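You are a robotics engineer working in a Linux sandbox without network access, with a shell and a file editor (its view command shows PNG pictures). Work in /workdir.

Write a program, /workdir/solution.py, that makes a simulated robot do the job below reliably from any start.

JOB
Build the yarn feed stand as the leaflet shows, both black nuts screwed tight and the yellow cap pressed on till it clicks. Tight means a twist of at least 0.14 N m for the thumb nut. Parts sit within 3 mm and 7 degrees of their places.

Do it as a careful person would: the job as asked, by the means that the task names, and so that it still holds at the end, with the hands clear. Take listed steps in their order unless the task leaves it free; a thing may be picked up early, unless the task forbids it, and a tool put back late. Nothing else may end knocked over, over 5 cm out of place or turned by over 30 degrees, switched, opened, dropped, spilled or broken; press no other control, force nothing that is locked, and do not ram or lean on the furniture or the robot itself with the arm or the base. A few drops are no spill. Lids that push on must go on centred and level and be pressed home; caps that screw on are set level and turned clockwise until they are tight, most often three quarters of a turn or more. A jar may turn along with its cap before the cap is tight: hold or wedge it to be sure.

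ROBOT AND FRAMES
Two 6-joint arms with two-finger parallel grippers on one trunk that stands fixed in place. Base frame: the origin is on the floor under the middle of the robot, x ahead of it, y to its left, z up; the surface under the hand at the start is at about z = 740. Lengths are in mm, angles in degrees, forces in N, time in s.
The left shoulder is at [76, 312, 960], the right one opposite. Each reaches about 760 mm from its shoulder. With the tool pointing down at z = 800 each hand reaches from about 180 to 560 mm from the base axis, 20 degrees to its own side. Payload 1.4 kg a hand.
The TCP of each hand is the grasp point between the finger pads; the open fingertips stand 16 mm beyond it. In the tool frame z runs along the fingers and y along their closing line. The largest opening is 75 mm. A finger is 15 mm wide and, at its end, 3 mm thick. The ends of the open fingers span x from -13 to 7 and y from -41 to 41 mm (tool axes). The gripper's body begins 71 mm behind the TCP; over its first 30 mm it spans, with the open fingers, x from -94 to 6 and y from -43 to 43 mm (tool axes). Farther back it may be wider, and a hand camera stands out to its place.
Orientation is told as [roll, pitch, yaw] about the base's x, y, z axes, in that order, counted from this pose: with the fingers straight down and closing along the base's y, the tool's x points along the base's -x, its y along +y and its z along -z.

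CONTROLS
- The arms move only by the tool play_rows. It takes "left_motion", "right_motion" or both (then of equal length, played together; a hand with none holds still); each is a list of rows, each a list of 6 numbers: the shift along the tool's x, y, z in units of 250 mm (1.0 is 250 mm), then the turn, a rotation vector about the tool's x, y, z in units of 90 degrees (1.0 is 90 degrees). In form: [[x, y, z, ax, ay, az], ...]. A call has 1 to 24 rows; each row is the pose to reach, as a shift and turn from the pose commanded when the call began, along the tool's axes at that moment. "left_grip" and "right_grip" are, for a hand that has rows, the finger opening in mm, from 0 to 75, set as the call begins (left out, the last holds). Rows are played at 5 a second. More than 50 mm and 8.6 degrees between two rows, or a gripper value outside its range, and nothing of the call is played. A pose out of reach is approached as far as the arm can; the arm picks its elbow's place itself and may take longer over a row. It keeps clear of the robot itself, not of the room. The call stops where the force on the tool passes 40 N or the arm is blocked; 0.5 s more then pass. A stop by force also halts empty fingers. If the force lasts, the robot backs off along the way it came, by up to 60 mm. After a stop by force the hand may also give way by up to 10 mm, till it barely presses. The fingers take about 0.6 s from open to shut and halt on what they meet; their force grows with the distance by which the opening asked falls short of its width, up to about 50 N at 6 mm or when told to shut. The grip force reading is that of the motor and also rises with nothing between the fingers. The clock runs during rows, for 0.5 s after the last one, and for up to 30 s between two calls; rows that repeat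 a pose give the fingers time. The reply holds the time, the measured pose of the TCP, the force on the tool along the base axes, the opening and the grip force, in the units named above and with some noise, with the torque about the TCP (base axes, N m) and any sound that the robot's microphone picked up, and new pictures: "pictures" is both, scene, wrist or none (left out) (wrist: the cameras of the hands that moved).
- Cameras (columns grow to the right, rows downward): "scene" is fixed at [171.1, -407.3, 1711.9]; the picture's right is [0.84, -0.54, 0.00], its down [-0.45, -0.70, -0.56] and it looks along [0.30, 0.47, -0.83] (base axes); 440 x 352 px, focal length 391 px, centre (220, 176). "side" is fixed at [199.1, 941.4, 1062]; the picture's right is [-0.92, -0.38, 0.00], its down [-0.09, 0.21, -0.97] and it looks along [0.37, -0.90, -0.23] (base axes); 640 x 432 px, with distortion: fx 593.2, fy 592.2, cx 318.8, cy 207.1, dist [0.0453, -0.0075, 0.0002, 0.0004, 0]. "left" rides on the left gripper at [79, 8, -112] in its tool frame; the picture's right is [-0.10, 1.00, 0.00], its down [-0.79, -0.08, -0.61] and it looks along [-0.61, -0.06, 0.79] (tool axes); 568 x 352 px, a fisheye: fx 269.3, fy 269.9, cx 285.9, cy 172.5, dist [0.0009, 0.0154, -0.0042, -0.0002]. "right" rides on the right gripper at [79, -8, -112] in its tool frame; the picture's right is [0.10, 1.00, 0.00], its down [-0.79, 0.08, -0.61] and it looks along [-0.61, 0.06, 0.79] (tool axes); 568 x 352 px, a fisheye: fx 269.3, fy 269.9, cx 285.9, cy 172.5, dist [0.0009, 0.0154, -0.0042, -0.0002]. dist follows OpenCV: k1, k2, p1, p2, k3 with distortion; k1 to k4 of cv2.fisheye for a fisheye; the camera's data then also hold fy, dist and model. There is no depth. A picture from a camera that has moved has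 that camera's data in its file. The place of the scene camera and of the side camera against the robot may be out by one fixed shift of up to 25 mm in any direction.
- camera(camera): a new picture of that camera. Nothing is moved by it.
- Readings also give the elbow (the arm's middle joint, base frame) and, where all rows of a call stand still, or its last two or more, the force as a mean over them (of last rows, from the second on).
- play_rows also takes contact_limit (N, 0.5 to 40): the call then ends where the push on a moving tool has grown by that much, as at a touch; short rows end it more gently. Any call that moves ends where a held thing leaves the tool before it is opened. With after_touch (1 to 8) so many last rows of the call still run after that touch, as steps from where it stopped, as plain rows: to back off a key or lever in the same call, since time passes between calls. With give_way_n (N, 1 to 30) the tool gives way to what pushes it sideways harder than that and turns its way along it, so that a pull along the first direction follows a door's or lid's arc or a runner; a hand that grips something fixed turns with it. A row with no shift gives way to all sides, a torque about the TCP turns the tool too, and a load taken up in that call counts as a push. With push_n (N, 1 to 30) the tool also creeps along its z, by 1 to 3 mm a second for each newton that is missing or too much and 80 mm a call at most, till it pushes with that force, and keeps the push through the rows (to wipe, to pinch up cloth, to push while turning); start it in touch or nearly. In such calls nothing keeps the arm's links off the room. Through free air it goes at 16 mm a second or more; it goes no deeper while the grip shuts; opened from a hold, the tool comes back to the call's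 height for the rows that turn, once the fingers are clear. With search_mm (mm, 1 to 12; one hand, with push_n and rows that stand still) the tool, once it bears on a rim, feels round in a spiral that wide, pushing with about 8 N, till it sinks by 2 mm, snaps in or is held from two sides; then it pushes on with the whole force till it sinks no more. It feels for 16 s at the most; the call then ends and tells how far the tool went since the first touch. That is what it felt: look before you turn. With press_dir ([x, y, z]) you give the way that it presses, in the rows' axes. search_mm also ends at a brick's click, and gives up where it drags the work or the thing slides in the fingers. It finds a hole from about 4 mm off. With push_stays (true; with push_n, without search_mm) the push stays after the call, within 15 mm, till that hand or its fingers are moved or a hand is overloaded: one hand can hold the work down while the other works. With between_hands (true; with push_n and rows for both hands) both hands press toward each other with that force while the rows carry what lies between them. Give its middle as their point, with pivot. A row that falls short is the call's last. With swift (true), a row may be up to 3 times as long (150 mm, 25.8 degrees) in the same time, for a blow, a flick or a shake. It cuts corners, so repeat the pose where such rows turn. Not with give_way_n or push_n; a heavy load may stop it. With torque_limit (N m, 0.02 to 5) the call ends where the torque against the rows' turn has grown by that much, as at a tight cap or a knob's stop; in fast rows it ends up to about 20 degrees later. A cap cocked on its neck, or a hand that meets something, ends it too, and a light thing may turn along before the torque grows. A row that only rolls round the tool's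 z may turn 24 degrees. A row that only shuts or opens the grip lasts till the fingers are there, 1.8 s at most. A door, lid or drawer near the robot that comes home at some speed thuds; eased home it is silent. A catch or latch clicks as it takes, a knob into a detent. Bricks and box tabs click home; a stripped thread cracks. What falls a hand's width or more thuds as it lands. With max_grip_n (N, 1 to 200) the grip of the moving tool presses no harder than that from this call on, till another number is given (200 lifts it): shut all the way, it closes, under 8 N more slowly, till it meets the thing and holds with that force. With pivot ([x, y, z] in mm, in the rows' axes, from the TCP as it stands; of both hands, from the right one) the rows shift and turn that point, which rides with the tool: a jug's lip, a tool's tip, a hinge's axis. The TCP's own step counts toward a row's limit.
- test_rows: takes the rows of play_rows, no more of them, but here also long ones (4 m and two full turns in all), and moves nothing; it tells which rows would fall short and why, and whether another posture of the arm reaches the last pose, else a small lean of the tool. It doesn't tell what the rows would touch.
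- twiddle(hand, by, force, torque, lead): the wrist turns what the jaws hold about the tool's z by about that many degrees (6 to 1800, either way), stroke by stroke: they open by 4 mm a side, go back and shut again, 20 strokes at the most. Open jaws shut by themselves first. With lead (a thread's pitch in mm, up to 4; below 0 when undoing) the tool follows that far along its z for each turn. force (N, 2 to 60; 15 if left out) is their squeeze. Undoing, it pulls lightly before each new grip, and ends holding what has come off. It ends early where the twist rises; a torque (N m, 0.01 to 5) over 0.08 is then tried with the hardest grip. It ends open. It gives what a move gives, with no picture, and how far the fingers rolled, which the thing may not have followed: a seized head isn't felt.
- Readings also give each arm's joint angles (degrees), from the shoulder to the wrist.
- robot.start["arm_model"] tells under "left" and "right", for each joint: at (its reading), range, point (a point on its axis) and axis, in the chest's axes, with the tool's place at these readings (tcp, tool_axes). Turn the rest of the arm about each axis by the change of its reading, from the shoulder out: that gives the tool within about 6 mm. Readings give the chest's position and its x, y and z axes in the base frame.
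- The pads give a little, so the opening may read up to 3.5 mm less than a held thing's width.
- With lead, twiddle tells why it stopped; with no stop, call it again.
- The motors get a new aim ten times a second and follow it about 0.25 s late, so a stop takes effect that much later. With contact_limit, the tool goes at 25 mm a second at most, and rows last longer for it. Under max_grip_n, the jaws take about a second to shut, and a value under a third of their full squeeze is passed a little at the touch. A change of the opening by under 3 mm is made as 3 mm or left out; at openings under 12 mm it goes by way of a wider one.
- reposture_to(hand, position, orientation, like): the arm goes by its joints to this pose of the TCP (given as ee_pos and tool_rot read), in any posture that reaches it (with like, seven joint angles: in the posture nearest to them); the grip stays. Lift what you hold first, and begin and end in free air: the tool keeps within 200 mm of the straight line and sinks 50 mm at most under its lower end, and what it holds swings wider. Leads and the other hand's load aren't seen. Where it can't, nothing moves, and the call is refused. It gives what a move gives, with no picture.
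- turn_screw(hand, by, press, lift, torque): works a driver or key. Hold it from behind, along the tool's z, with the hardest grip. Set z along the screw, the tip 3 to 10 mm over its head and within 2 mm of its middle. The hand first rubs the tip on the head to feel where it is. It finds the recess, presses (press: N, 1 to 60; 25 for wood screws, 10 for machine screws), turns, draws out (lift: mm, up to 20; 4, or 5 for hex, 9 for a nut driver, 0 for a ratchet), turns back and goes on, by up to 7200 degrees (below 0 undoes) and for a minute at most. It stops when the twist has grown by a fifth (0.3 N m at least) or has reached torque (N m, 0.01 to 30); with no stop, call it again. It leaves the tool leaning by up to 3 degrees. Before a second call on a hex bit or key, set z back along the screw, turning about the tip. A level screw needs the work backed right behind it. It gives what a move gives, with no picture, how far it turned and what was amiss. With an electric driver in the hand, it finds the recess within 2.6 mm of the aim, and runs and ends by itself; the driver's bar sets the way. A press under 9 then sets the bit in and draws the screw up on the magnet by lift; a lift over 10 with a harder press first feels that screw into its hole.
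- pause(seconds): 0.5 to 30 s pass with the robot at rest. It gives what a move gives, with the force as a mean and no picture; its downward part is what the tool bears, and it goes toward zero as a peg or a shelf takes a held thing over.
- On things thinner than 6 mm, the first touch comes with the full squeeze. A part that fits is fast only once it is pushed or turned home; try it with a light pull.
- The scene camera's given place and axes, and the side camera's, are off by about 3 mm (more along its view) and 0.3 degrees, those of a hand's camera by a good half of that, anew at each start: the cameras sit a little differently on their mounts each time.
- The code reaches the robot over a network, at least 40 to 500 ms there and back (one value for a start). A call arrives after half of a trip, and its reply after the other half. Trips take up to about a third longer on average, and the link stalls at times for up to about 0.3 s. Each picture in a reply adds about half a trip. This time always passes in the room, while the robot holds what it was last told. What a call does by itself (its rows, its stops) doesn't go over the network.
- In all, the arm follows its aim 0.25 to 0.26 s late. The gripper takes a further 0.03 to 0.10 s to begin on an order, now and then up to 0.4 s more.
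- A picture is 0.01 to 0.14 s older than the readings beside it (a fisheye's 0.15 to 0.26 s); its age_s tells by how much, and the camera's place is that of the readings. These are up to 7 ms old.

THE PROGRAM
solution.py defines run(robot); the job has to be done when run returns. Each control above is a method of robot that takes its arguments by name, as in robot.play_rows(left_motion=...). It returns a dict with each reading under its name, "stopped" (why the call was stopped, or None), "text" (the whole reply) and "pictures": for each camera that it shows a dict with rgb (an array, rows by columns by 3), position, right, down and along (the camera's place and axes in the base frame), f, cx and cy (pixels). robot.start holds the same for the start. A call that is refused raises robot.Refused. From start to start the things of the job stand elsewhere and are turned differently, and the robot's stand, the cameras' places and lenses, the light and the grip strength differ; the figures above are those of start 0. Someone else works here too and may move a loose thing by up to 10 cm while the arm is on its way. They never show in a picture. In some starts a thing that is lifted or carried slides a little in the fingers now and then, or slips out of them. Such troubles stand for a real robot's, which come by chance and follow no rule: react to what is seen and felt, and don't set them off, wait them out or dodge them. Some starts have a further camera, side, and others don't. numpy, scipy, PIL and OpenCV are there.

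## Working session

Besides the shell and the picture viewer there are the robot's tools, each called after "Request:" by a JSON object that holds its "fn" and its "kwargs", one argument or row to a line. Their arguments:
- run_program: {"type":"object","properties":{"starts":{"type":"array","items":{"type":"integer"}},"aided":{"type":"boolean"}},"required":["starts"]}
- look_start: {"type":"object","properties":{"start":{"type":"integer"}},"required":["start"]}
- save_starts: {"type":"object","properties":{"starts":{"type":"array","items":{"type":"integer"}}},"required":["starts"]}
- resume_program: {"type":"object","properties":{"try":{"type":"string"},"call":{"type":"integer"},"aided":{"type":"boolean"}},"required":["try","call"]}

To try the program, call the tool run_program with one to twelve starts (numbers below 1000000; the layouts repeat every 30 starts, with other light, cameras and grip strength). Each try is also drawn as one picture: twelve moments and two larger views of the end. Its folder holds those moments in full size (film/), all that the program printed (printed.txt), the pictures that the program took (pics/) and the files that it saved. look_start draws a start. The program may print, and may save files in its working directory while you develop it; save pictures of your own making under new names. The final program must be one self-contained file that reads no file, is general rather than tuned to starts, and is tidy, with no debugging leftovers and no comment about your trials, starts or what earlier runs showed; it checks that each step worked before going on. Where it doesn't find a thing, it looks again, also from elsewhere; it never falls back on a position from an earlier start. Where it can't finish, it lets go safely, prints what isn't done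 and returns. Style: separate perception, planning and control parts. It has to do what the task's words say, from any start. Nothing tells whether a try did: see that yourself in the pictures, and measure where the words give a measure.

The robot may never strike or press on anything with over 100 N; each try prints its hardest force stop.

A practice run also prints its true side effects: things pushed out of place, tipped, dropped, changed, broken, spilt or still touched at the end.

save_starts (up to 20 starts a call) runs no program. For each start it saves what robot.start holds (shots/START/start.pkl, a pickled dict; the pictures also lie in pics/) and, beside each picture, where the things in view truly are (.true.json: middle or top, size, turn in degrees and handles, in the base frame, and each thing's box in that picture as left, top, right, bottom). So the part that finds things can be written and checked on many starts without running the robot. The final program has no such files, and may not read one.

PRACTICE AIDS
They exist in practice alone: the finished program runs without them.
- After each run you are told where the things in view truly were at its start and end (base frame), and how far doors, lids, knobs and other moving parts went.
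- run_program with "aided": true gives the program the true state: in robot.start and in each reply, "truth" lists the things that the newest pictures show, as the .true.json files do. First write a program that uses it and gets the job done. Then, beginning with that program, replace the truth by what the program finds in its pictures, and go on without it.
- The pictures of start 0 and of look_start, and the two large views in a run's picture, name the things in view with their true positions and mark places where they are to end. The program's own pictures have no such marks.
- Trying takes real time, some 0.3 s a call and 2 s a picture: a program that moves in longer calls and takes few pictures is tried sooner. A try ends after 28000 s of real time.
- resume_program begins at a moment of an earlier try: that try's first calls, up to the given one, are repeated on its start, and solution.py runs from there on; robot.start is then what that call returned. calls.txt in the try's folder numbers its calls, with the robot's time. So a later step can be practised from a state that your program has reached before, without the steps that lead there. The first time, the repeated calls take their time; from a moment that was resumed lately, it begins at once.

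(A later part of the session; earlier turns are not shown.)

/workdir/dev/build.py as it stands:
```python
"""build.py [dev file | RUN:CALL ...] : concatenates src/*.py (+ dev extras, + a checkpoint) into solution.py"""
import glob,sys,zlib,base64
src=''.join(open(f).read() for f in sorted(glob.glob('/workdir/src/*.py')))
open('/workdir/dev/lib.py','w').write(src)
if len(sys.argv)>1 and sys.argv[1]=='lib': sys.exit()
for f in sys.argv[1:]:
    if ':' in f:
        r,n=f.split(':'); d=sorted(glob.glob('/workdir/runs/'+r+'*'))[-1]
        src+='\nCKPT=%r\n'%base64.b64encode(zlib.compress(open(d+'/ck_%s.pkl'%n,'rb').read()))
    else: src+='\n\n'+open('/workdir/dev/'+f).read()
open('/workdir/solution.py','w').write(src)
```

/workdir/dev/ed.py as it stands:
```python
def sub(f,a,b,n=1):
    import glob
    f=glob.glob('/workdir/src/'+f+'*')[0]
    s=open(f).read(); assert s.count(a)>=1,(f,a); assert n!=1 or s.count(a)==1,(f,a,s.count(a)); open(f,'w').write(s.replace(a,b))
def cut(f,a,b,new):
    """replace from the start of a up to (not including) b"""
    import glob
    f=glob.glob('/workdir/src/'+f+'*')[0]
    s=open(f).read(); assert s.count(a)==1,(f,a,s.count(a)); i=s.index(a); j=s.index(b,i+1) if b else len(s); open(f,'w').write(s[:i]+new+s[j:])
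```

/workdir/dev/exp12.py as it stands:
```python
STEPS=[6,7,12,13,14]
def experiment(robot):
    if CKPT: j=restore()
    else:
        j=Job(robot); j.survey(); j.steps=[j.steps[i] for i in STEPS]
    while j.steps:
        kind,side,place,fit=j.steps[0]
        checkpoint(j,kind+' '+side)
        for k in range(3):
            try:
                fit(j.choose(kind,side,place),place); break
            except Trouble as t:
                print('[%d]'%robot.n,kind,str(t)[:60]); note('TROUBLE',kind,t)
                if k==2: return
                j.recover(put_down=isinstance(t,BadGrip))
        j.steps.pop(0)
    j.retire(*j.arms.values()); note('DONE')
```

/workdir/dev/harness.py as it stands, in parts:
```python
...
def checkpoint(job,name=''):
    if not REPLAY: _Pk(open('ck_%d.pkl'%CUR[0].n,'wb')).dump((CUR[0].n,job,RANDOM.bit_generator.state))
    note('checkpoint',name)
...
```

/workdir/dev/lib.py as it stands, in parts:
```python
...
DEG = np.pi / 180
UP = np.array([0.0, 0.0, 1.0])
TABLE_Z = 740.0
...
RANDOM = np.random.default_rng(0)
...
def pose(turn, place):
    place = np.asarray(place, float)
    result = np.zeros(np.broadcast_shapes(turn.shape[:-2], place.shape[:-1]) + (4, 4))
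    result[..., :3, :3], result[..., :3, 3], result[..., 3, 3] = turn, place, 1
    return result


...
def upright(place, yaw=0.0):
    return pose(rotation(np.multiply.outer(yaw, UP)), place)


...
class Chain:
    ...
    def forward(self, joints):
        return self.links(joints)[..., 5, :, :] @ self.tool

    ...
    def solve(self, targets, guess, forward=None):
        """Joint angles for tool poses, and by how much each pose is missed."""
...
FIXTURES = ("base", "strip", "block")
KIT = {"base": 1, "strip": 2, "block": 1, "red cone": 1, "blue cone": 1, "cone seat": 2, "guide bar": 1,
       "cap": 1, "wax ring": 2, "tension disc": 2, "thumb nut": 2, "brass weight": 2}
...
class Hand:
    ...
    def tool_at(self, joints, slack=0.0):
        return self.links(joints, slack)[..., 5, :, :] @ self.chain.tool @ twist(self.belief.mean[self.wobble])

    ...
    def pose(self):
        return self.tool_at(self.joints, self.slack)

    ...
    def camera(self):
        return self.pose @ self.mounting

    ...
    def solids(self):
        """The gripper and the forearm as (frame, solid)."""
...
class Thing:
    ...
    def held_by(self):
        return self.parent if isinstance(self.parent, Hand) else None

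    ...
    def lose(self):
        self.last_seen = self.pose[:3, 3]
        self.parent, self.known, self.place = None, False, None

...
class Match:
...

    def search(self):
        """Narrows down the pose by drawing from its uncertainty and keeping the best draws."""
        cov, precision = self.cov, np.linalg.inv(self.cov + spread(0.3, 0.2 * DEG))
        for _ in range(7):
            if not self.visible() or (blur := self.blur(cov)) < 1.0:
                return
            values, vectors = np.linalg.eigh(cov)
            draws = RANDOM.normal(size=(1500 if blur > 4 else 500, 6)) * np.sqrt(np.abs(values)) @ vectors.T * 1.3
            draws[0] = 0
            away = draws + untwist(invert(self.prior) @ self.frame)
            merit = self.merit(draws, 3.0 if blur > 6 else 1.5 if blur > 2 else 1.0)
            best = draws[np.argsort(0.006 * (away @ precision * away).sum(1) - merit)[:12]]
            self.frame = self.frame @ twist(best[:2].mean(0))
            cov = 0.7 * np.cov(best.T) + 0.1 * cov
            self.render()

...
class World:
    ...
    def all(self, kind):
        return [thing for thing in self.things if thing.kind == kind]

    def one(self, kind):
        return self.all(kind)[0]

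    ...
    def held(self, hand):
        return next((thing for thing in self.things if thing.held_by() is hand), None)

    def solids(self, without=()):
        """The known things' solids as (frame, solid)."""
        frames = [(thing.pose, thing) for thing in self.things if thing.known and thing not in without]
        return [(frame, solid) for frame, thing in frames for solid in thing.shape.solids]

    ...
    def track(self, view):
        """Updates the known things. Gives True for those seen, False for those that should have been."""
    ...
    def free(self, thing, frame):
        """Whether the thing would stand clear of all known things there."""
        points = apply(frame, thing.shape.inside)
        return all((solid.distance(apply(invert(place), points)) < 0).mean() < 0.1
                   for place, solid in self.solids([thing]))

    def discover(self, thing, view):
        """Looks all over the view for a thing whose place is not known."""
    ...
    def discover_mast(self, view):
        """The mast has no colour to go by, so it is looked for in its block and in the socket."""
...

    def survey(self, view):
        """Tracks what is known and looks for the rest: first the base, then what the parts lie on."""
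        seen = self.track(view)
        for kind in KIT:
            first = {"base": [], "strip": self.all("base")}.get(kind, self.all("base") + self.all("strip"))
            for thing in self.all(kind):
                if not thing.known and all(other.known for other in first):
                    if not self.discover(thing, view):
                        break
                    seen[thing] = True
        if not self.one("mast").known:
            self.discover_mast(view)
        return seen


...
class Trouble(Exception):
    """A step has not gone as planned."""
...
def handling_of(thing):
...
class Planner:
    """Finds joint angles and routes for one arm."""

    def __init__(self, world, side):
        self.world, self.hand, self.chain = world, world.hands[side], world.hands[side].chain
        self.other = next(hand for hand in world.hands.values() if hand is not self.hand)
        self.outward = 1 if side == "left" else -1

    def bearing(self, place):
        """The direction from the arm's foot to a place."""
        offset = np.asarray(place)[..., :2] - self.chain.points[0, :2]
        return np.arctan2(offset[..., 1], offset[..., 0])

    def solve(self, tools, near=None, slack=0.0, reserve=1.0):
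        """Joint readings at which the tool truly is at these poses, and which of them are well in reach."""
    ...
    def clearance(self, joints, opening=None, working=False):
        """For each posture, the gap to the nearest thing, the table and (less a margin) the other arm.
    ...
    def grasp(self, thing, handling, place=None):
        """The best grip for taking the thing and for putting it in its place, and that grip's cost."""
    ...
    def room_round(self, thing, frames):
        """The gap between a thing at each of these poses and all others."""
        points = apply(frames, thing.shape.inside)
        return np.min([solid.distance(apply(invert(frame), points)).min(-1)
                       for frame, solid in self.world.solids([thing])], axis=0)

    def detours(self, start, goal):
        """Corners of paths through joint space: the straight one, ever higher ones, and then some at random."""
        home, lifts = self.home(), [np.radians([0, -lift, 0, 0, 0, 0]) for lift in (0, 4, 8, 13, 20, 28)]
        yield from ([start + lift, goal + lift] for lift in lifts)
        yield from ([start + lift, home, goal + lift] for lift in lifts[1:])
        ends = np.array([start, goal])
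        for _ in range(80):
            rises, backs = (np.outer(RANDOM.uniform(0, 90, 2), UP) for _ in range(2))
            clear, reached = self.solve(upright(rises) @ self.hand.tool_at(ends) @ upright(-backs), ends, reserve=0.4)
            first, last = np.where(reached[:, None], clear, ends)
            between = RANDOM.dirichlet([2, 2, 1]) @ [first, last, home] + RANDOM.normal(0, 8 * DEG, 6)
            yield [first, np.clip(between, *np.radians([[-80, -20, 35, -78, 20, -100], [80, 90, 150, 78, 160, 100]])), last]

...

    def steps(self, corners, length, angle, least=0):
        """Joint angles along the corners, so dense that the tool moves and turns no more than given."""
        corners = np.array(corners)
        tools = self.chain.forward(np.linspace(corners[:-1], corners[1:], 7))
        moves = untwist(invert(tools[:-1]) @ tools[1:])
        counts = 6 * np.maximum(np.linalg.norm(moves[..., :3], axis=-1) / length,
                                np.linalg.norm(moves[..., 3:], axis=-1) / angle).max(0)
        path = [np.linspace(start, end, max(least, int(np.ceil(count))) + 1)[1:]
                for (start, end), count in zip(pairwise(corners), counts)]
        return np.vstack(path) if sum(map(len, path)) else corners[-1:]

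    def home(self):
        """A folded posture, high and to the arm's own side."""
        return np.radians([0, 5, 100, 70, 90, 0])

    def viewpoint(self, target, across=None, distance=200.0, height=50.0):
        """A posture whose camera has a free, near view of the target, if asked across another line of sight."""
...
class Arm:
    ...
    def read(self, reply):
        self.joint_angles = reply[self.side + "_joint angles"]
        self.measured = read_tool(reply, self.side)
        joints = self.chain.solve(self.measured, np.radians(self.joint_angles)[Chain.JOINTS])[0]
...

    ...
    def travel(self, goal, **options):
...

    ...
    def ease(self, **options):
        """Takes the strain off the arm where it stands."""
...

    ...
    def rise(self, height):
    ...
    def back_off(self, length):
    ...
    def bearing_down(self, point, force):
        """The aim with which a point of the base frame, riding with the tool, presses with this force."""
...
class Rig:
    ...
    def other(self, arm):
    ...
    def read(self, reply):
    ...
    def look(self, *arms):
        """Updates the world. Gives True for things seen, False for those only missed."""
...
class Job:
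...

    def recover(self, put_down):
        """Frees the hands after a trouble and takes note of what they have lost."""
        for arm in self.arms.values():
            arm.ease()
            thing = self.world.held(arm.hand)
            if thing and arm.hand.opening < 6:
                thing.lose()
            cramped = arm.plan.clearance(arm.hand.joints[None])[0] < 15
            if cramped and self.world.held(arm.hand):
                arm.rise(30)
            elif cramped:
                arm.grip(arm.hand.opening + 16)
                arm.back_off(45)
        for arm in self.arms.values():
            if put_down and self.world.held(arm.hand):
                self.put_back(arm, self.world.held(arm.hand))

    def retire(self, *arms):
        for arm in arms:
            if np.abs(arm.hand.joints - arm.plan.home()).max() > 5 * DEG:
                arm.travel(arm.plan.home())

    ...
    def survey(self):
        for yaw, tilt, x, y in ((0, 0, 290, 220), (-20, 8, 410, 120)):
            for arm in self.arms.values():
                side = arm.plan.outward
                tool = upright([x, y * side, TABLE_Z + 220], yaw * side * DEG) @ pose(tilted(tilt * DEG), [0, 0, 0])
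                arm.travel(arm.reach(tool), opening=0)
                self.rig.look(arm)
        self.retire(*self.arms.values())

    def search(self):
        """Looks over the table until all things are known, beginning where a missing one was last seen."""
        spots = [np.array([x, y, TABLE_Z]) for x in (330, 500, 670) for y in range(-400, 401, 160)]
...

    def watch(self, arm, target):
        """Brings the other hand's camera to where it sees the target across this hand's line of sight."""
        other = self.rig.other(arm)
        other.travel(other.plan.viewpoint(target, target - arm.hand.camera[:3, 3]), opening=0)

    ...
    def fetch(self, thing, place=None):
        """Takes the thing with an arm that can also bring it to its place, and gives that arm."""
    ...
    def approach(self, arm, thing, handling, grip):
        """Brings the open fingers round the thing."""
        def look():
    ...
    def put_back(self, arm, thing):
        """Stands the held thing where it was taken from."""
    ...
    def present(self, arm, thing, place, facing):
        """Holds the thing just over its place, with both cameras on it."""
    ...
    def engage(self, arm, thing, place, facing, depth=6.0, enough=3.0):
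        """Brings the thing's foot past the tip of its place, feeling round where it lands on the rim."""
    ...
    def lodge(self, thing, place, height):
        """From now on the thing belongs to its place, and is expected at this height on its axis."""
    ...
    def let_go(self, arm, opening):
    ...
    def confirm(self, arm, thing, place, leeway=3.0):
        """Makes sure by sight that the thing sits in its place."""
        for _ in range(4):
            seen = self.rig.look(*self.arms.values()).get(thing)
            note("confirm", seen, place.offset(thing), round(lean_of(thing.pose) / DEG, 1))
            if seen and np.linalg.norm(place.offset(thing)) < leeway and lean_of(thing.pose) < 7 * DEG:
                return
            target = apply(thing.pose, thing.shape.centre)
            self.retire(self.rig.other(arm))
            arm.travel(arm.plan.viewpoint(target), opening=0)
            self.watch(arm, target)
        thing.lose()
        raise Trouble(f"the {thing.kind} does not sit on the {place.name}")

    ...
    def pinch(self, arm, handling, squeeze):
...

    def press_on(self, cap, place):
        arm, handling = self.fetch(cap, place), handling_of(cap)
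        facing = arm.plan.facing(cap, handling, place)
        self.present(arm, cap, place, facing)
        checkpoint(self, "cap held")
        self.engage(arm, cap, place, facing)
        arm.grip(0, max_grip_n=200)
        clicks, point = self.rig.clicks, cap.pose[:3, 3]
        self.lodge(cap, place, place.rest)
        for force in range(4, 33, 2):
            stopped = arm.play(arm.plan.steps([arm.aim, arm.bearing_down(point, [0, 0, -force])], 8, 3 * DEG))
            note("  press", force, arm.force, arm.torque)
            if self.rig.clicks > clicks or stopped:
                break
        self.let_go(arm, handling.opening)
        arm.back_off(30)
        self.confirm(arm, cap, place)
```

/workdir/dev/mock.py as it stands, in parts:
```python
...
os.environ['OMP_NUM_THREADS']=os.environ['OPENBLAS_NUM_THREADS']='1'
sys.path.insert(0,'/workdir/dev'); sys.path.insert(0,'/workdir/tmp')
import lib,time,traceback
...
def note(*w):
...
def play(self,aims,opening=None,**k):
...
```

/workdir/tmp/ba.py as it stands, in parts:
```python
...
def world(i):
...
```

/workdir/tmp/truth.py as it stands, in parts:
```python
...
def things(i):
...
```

```bash
cd /workdir && cat > tmp/e1.py <<'E'
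import sys; sys.path.insert(0,'/workdir/dev')
from ed import *
cut('d','    def detours(self','    def steps(self','''    def detour(self, ends):
        """Random corners: backing off from the start, swinging round, and coming forward to the goal."""
        rises, backs = (np.outer(RANDOM.uniform(0, 120, 2), UP) for _ in range(2))
        clear, reached = self.solve(upright(rises) @ self.hand.tool_at(ends) @ upright(-backs), ends, reserve=0.4)
        first, last = np.where(reached[:, None], clear, ends)
        between = RANDOM.dirichlet([2, 2, 1]) @ [first, last, self.home()] + RANDOM.normal(0, 10 * DEG, 6)
        return np.array([first, np.clip(between, *self.EASY), last])

    def spare_room(self, corners):
        """By how much a path has more room than it needs; it needs less where its ends are near things."""
        path = np.vstack([corners[0], self.steps(corners, 12, 4 * DEG)])
        gaps = self.clearance(path)
        way = np.r_[0, np.linalg.norm(np.diff(self.chain.forward(path)[:, :3, 3], axis=0), axis=1)].cumsum()
        return (gaps - np.minimum(28, np.minimum(gaps[0] + 0.2 * way, gaps[-1] + 0.2 * (way[-1] - way)) - 1)).min()

    def route(self, goal):
        """Corners of a clear path through joint space: straight, or lifted, or else found by trial."""
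        ends, lifts = np.array([self.hand.joints, goal]), np.radians(np.outer([0, 4, 8, 13, 20, 28], [0, -1, 0, 0, 0, 0]))
        plain = [ends + lift for lift in lifts] + [np.insert(ends + lift, 1, self.home(), 0) for lift in lifts[1:]]
        most, best = -np.inf, None
        for attempt in range(300):
            if attempt < len(plain):
                corners = plain[attempt]
            elif attempt < 40 or attempt % 2:
                corners = self.detour(ends)
            else:
                corners, k = best.copy(), RANDOM.integers(len(best))
                corners[k] = np.clip(corners[k] + RANDOM.normal(0, 5 * DEG, 6), *self.EASY)
            spare = self.spare_room([ends[0], *corners, goal])
            if spare > most:
                most, best = spare, corners
            if most >= -max(0, attempt - 10) / 15:
                return [*best, goal]
        raise Trouble(f"there is no clear route for the {self.hand.side} arm")

''')
sub('d','''    """Finds joint angles and routes for one arm."""
''','''    """Finds joint angles and routes for one arm."""

    EASY = np.radians([[-80, -20, 35, -78, 20, -100], [80, 90, 150, 78, 160, 100]])  # joint ranges for detours
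''')

cut('c','    def survey(self, view):',None,'''    def relocate(self, fixture, view):
        """A fixture that does not show where it stood may have been moved; if it is not found, it stays."""
        frame, state = fixture.local, (self.belief.mean.copy(), self.belief.cov.copy())
        if not self.discover(fixture, view):
            fixture.local, fixture.known, (self.belief.mean, self.belief.cov) = frame, True, state

    def survey(self, view):
        """Tracks what is known and looks for the rest: first the base, then what the parts lie on."""
        seen = self.track(view)
        for thing in seen:
            if thing.kind in FIXTURES and not seen[thing]:
                self.relocate(thing, view)
        for kind in KIT:
            first = {"base": [], "strip": self.all("base")}.get(kind, self.all("base") + self.all("strip"))
            for thing in self.all(kind):
                if not thing.known and all(other.known for other in first):
                    if not self.discover(thing, view):
                        break
                    seen[thing] = True
        if not self.one("mast").known:
            self.discover_mast(view)
        return seen
''')
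sub('c','''                   for place, solid in self.solids([thing]))

    def discover(''','''                   for place, solid in self.solids([other for other in self.things if thing in (other, other.parent)]))

    def discover(''')

cut('f','    def recover(self, put_down):','    def retire(','''    def recover(self, put_down):
        """Frees the hands after a trouble and takes note of what they have lost."""
        for arm in self.arms.values():
            arm.ease()
            thing = self.world.held(arm.hand)
            if thing and arm.hand.opening < 6:
                thing.lose()
            elif thing:
                for _ in range(4):
                    if arm.plan.room_round(thing, thing.pose) < 12:
                        arm.rise(22)
            if not self.world.held(arm.hand) and arm.plan.clearance(arm.hand.joints[None])[0] < 15:
                arm.grip(max(arm.hand.opening + 16, 42))
                arm.back_off(45)
        for arm in self.arms.values():
            if put_down and self.world.held(arm.hand):
                self.put_back(arm, self.world.held(arm.hand))

''')
cut('f','    def search(self):','    def watch(','''    def search(self, things):
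        """Looks over the table until these things are known, beginning where a missing one was last seen."""
        spots = [np.array([x, y, TABLE_Z]) for x in (330, 500, 670) for y in range(-400, 401, 160)]
        missing = [thing for thing in things if not thing.known]
        last = [np.r_[thing.last_seen[:2], TABLE_Z] for thing in missing if thing.last_seen is not None]
        spots.sort(key=lambda spot: np.linalg.norm(spot - (last + [[500, 0, TABLE_Z]])[0]))
        for spot in last + spots:
            if all(thing.known for thing in missing):
                return
            note("search", [thing.kind for thing in missing if not thing.known], spot)
            arm = self.arms["left" if spot[1] > 0 else "right"]
            self.retire(self.rig.other(arm))
            self.view(arm, spot, distance=300, height=170)
            self.rig.look(arm)

    def choose(self, kind, side, place):
        """The part of this kind that is in hand or at the place, or else the loose one farthest to this side."""
        for thing in self.world.all(kind):
            if thing.held_by() or thing.place is place:
                return thing
        self.search([self.base, *self.world.all(kind)])
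        loose = [thing for thing in self.world.all(kind) if thing.loose()]
        if not (loose and self.base.known):
            raise Trouble(f"no {kind if self.base.known else 'base'} is to be seen")
        return max(loose, key=lambda thing: thing.pose[1, 3] * self.arms[side].plan.outward)

    def view(self, arm, target, **wishes):
        """Turns a hand's camera on the target; empty fingers are shut, to be out of the way."""
        arm.travel(arm.plan.viewpoint(target, **wishes), opening=0)

''')
sub('f','''        other = self.rig.other(arm)
        other.travel(other.plan.viewpoint(target, target - arm.hand.camera[:3, 3]), opening=0)''','''        self.view(self.rig.other(arm), target, across=target - arm.hand.camera[:3, 3])''')
sub('f','arm.travel(arm.plan.viewpoint(target), opening=0)','self.view(arm, target)')
sub('f','''        self.retire(*self.arms.values())

    def search''','''        self.retire(*self.arms.values())
        self.search(self.world.things)

    def search''')
cut('f','    def press_on(self',None,'''    def press_on(self, cap, place):
        arm, handling, clicks = self.arms[place.side], handling_of(cap), self.rig.clicks
        if cap.place is place:
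            self.confirm(arm, cap, place, leeway=5)
            grip, cost = arm.plan.grasp(cap, handling)
            self.retire(self.rig.other(arm))
            self.approach(arm, cap, handling, grip)
        else:
            arm = self.fetch(cap, place)
            facing = arm.plan.facing(cap, handling, place)
            self.present(arm, cap, place, facing)
            checkpoint(self, "cap held")
            self.engage(arm, cap, place, facing)
        point = cap.pose[:3, 3]
        self.lodge(cap, place, place.rest)
        self.pinch(arm, handling, 200)
        for force in range(4, 33, 2):
            stopped = arm.play(arm.plan.steps([arm.aim, arm.bearing_down(point, [0, 0, -force])], 8, 3 * DEG))
            note("  press", force, arm.force, arm.torque)
            if self.rig.clicks > clicks or stopped:
                break
        self.let_go(arm, handling.opening)
        arm.back_off(30)
        self.confirm(arm, cap, place)
        if self.rig.clicks == clicks:
            raise Trouble("the cap has not clicked")
''')
E
python3 tmp/e1.py && python3 dev/build.py lib && (python3 dev/mock.py $(seq 0 14) > tmp/o1 & python3 dev/mock.py $(seq 15 29) > tmp/o2; wait; cat tmp/o1 tmp/o2 | cut -c1-220); sed -i 's/^STEPS=.*/STEPS=range(15)/; s/for k in range(3)/for k in range(4)/; s/if k==2: return/if k==3: return/' dev/exp12.py; python3 - <<'E'
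s=open('/workdir/dev/exp12.py').read()
s=s.replace("""                fit(j.choose""","""                if k: j.recover(put_down=bad)
                fit(j.choose""").replace("                j.recover(put_down=isinstance(t,BadGrip))\n","                bad=isinstance(t,BadGrip)\n")
open('/workdir/dev/exp12.py','w').write(s)
E
python3 dev/build.py harness.py exp12.py
```

```text
0 sim 845 cpu 14 ['14 [ 431. -228.]: the fingers have shut on nothing []'] []
1 sim 843 cpu 15 ['14 [ 530. -228.]: the fingers have shut on nothing []'] []
2 sim 857 cpu 14 ['14 [ 596. -298.]: the fingers have shut on nothing []'] []
3 sim 782 cpu 16 ['7 [ 372. -154.]: the fingers have shut on nothing [run_down]', '14 [ 573. -274.]: the fingers have shut on nothing []'] ['pass_on 5(68,9)']
4 sim 847 cpu 14 ['14 [ 474. -297.]: the fingers have shut on nothing []'] []
5 sim 846 cpu 18 ['14 [ 550. -266.]: the fingers have shut on nothing []'] ['pass_on 4(67,10)']
6 sim 863 cpu 17 ['14 [ 517. -286.]: the fingers have shut on nothing []'] []
7 sim 849 cpu 16 ['14 [ 532. -261.]: the fingers have shut on nothing []'] []
8 sim 847 cpu 16 ['14 [ 491. -297.]: the fingers have shut on nothing []'] []
9 sim 894 cpu 16 ['14 [ 546. -261.]: the fingers have shut on nothing []'] []
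10 sim 738 cpu 14 ['7 [ 443. -210.]: the fingers have shut on nothing [run_down]', '14 [ 546. -235.]: the fingers have shut on nothing []'] []
11 sim 846 cpu 17 ['14 [ 442. -191.]: the fingers have shut on nothing []'] []
12 sim 851 cpu 15 ['14 [ 571. -277.]: the fingers have shut on nothing []'] []
13 sim 842 cpu 17 ['14 [ 505. -285.]: the fingers have shut on nothing []'] []
14 sim 845 cpu 16 ['14 [ 601. -177.]: the fingers have shut on nothing []'] []
15 sim 911 cpu 16 ['14 [ 449. -176.]: the fingers have shut on nothing []'] []
16 sim 752 cpu 14 ['7 [ 464. -235.]: the fingers have shut on nothing [run_down]', '14 [ 555. -280.]: the fingers have shut on nothing []'] []
17 sim 708 cpu 14 ['7 [ 365. -125.]: the fingers have shut on nothing [run_down]', '10 [ 779. -136.]: the red cone is out of reach []', '14 [ 484. -239.]: the fingers have shut on nothing []'] []
18 sim 841 cpu 12 ['14 [ 529. -264.]: the fingers have shut on nothing []'] []
19 sim 755 cpu 14 ['7 [ 417. -213.]: the fingers have shut on nothing [run_down]', '14 [ 547. -276.]: the fingers have shut on nothing []'] []
20 sim 841 cpu 14 ['14 [ 583. -264.]: the fingers have shut on nothing []'] []
21 sim 841 cpu 17 ['14 [ 527. -300.]: the fingers have shut on nothing []'] []
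22 sim 880 cpu 16 ['14 [ 564. -247.]: the fingers have shut on nothing []'] []
23 sim 878 cpu 18 ['14 [ 680. -235.]: the fingers have shut on nothing []'] []
24 sim 751 cpu 14 ['7 [ 402. -231.]: the fingers have shut on nothing [run_down]', '14 [ 523. -289.]: the fingers have shut on nothing []'] []
25 sim 839 cpu 16 ['14 [ 663. -167.]: the fingers have shut on nothing []'] []
26 sim 898 cpu 19 ['14 [ 552. -310.]: the fingers have shut on nothing []'] []
27 sim 841 cpu 17 ['14 [ 516. -289.]: the fingers have shut on nothing []'] []
28 sim 859 cpu 17 ['14 [ 611. -153.]: the fingers have shut on nothing []'] []
29 sim 843 cpu 15 ['14 [ 517. -244.]: the fingers have shut on nothing []'] []
```

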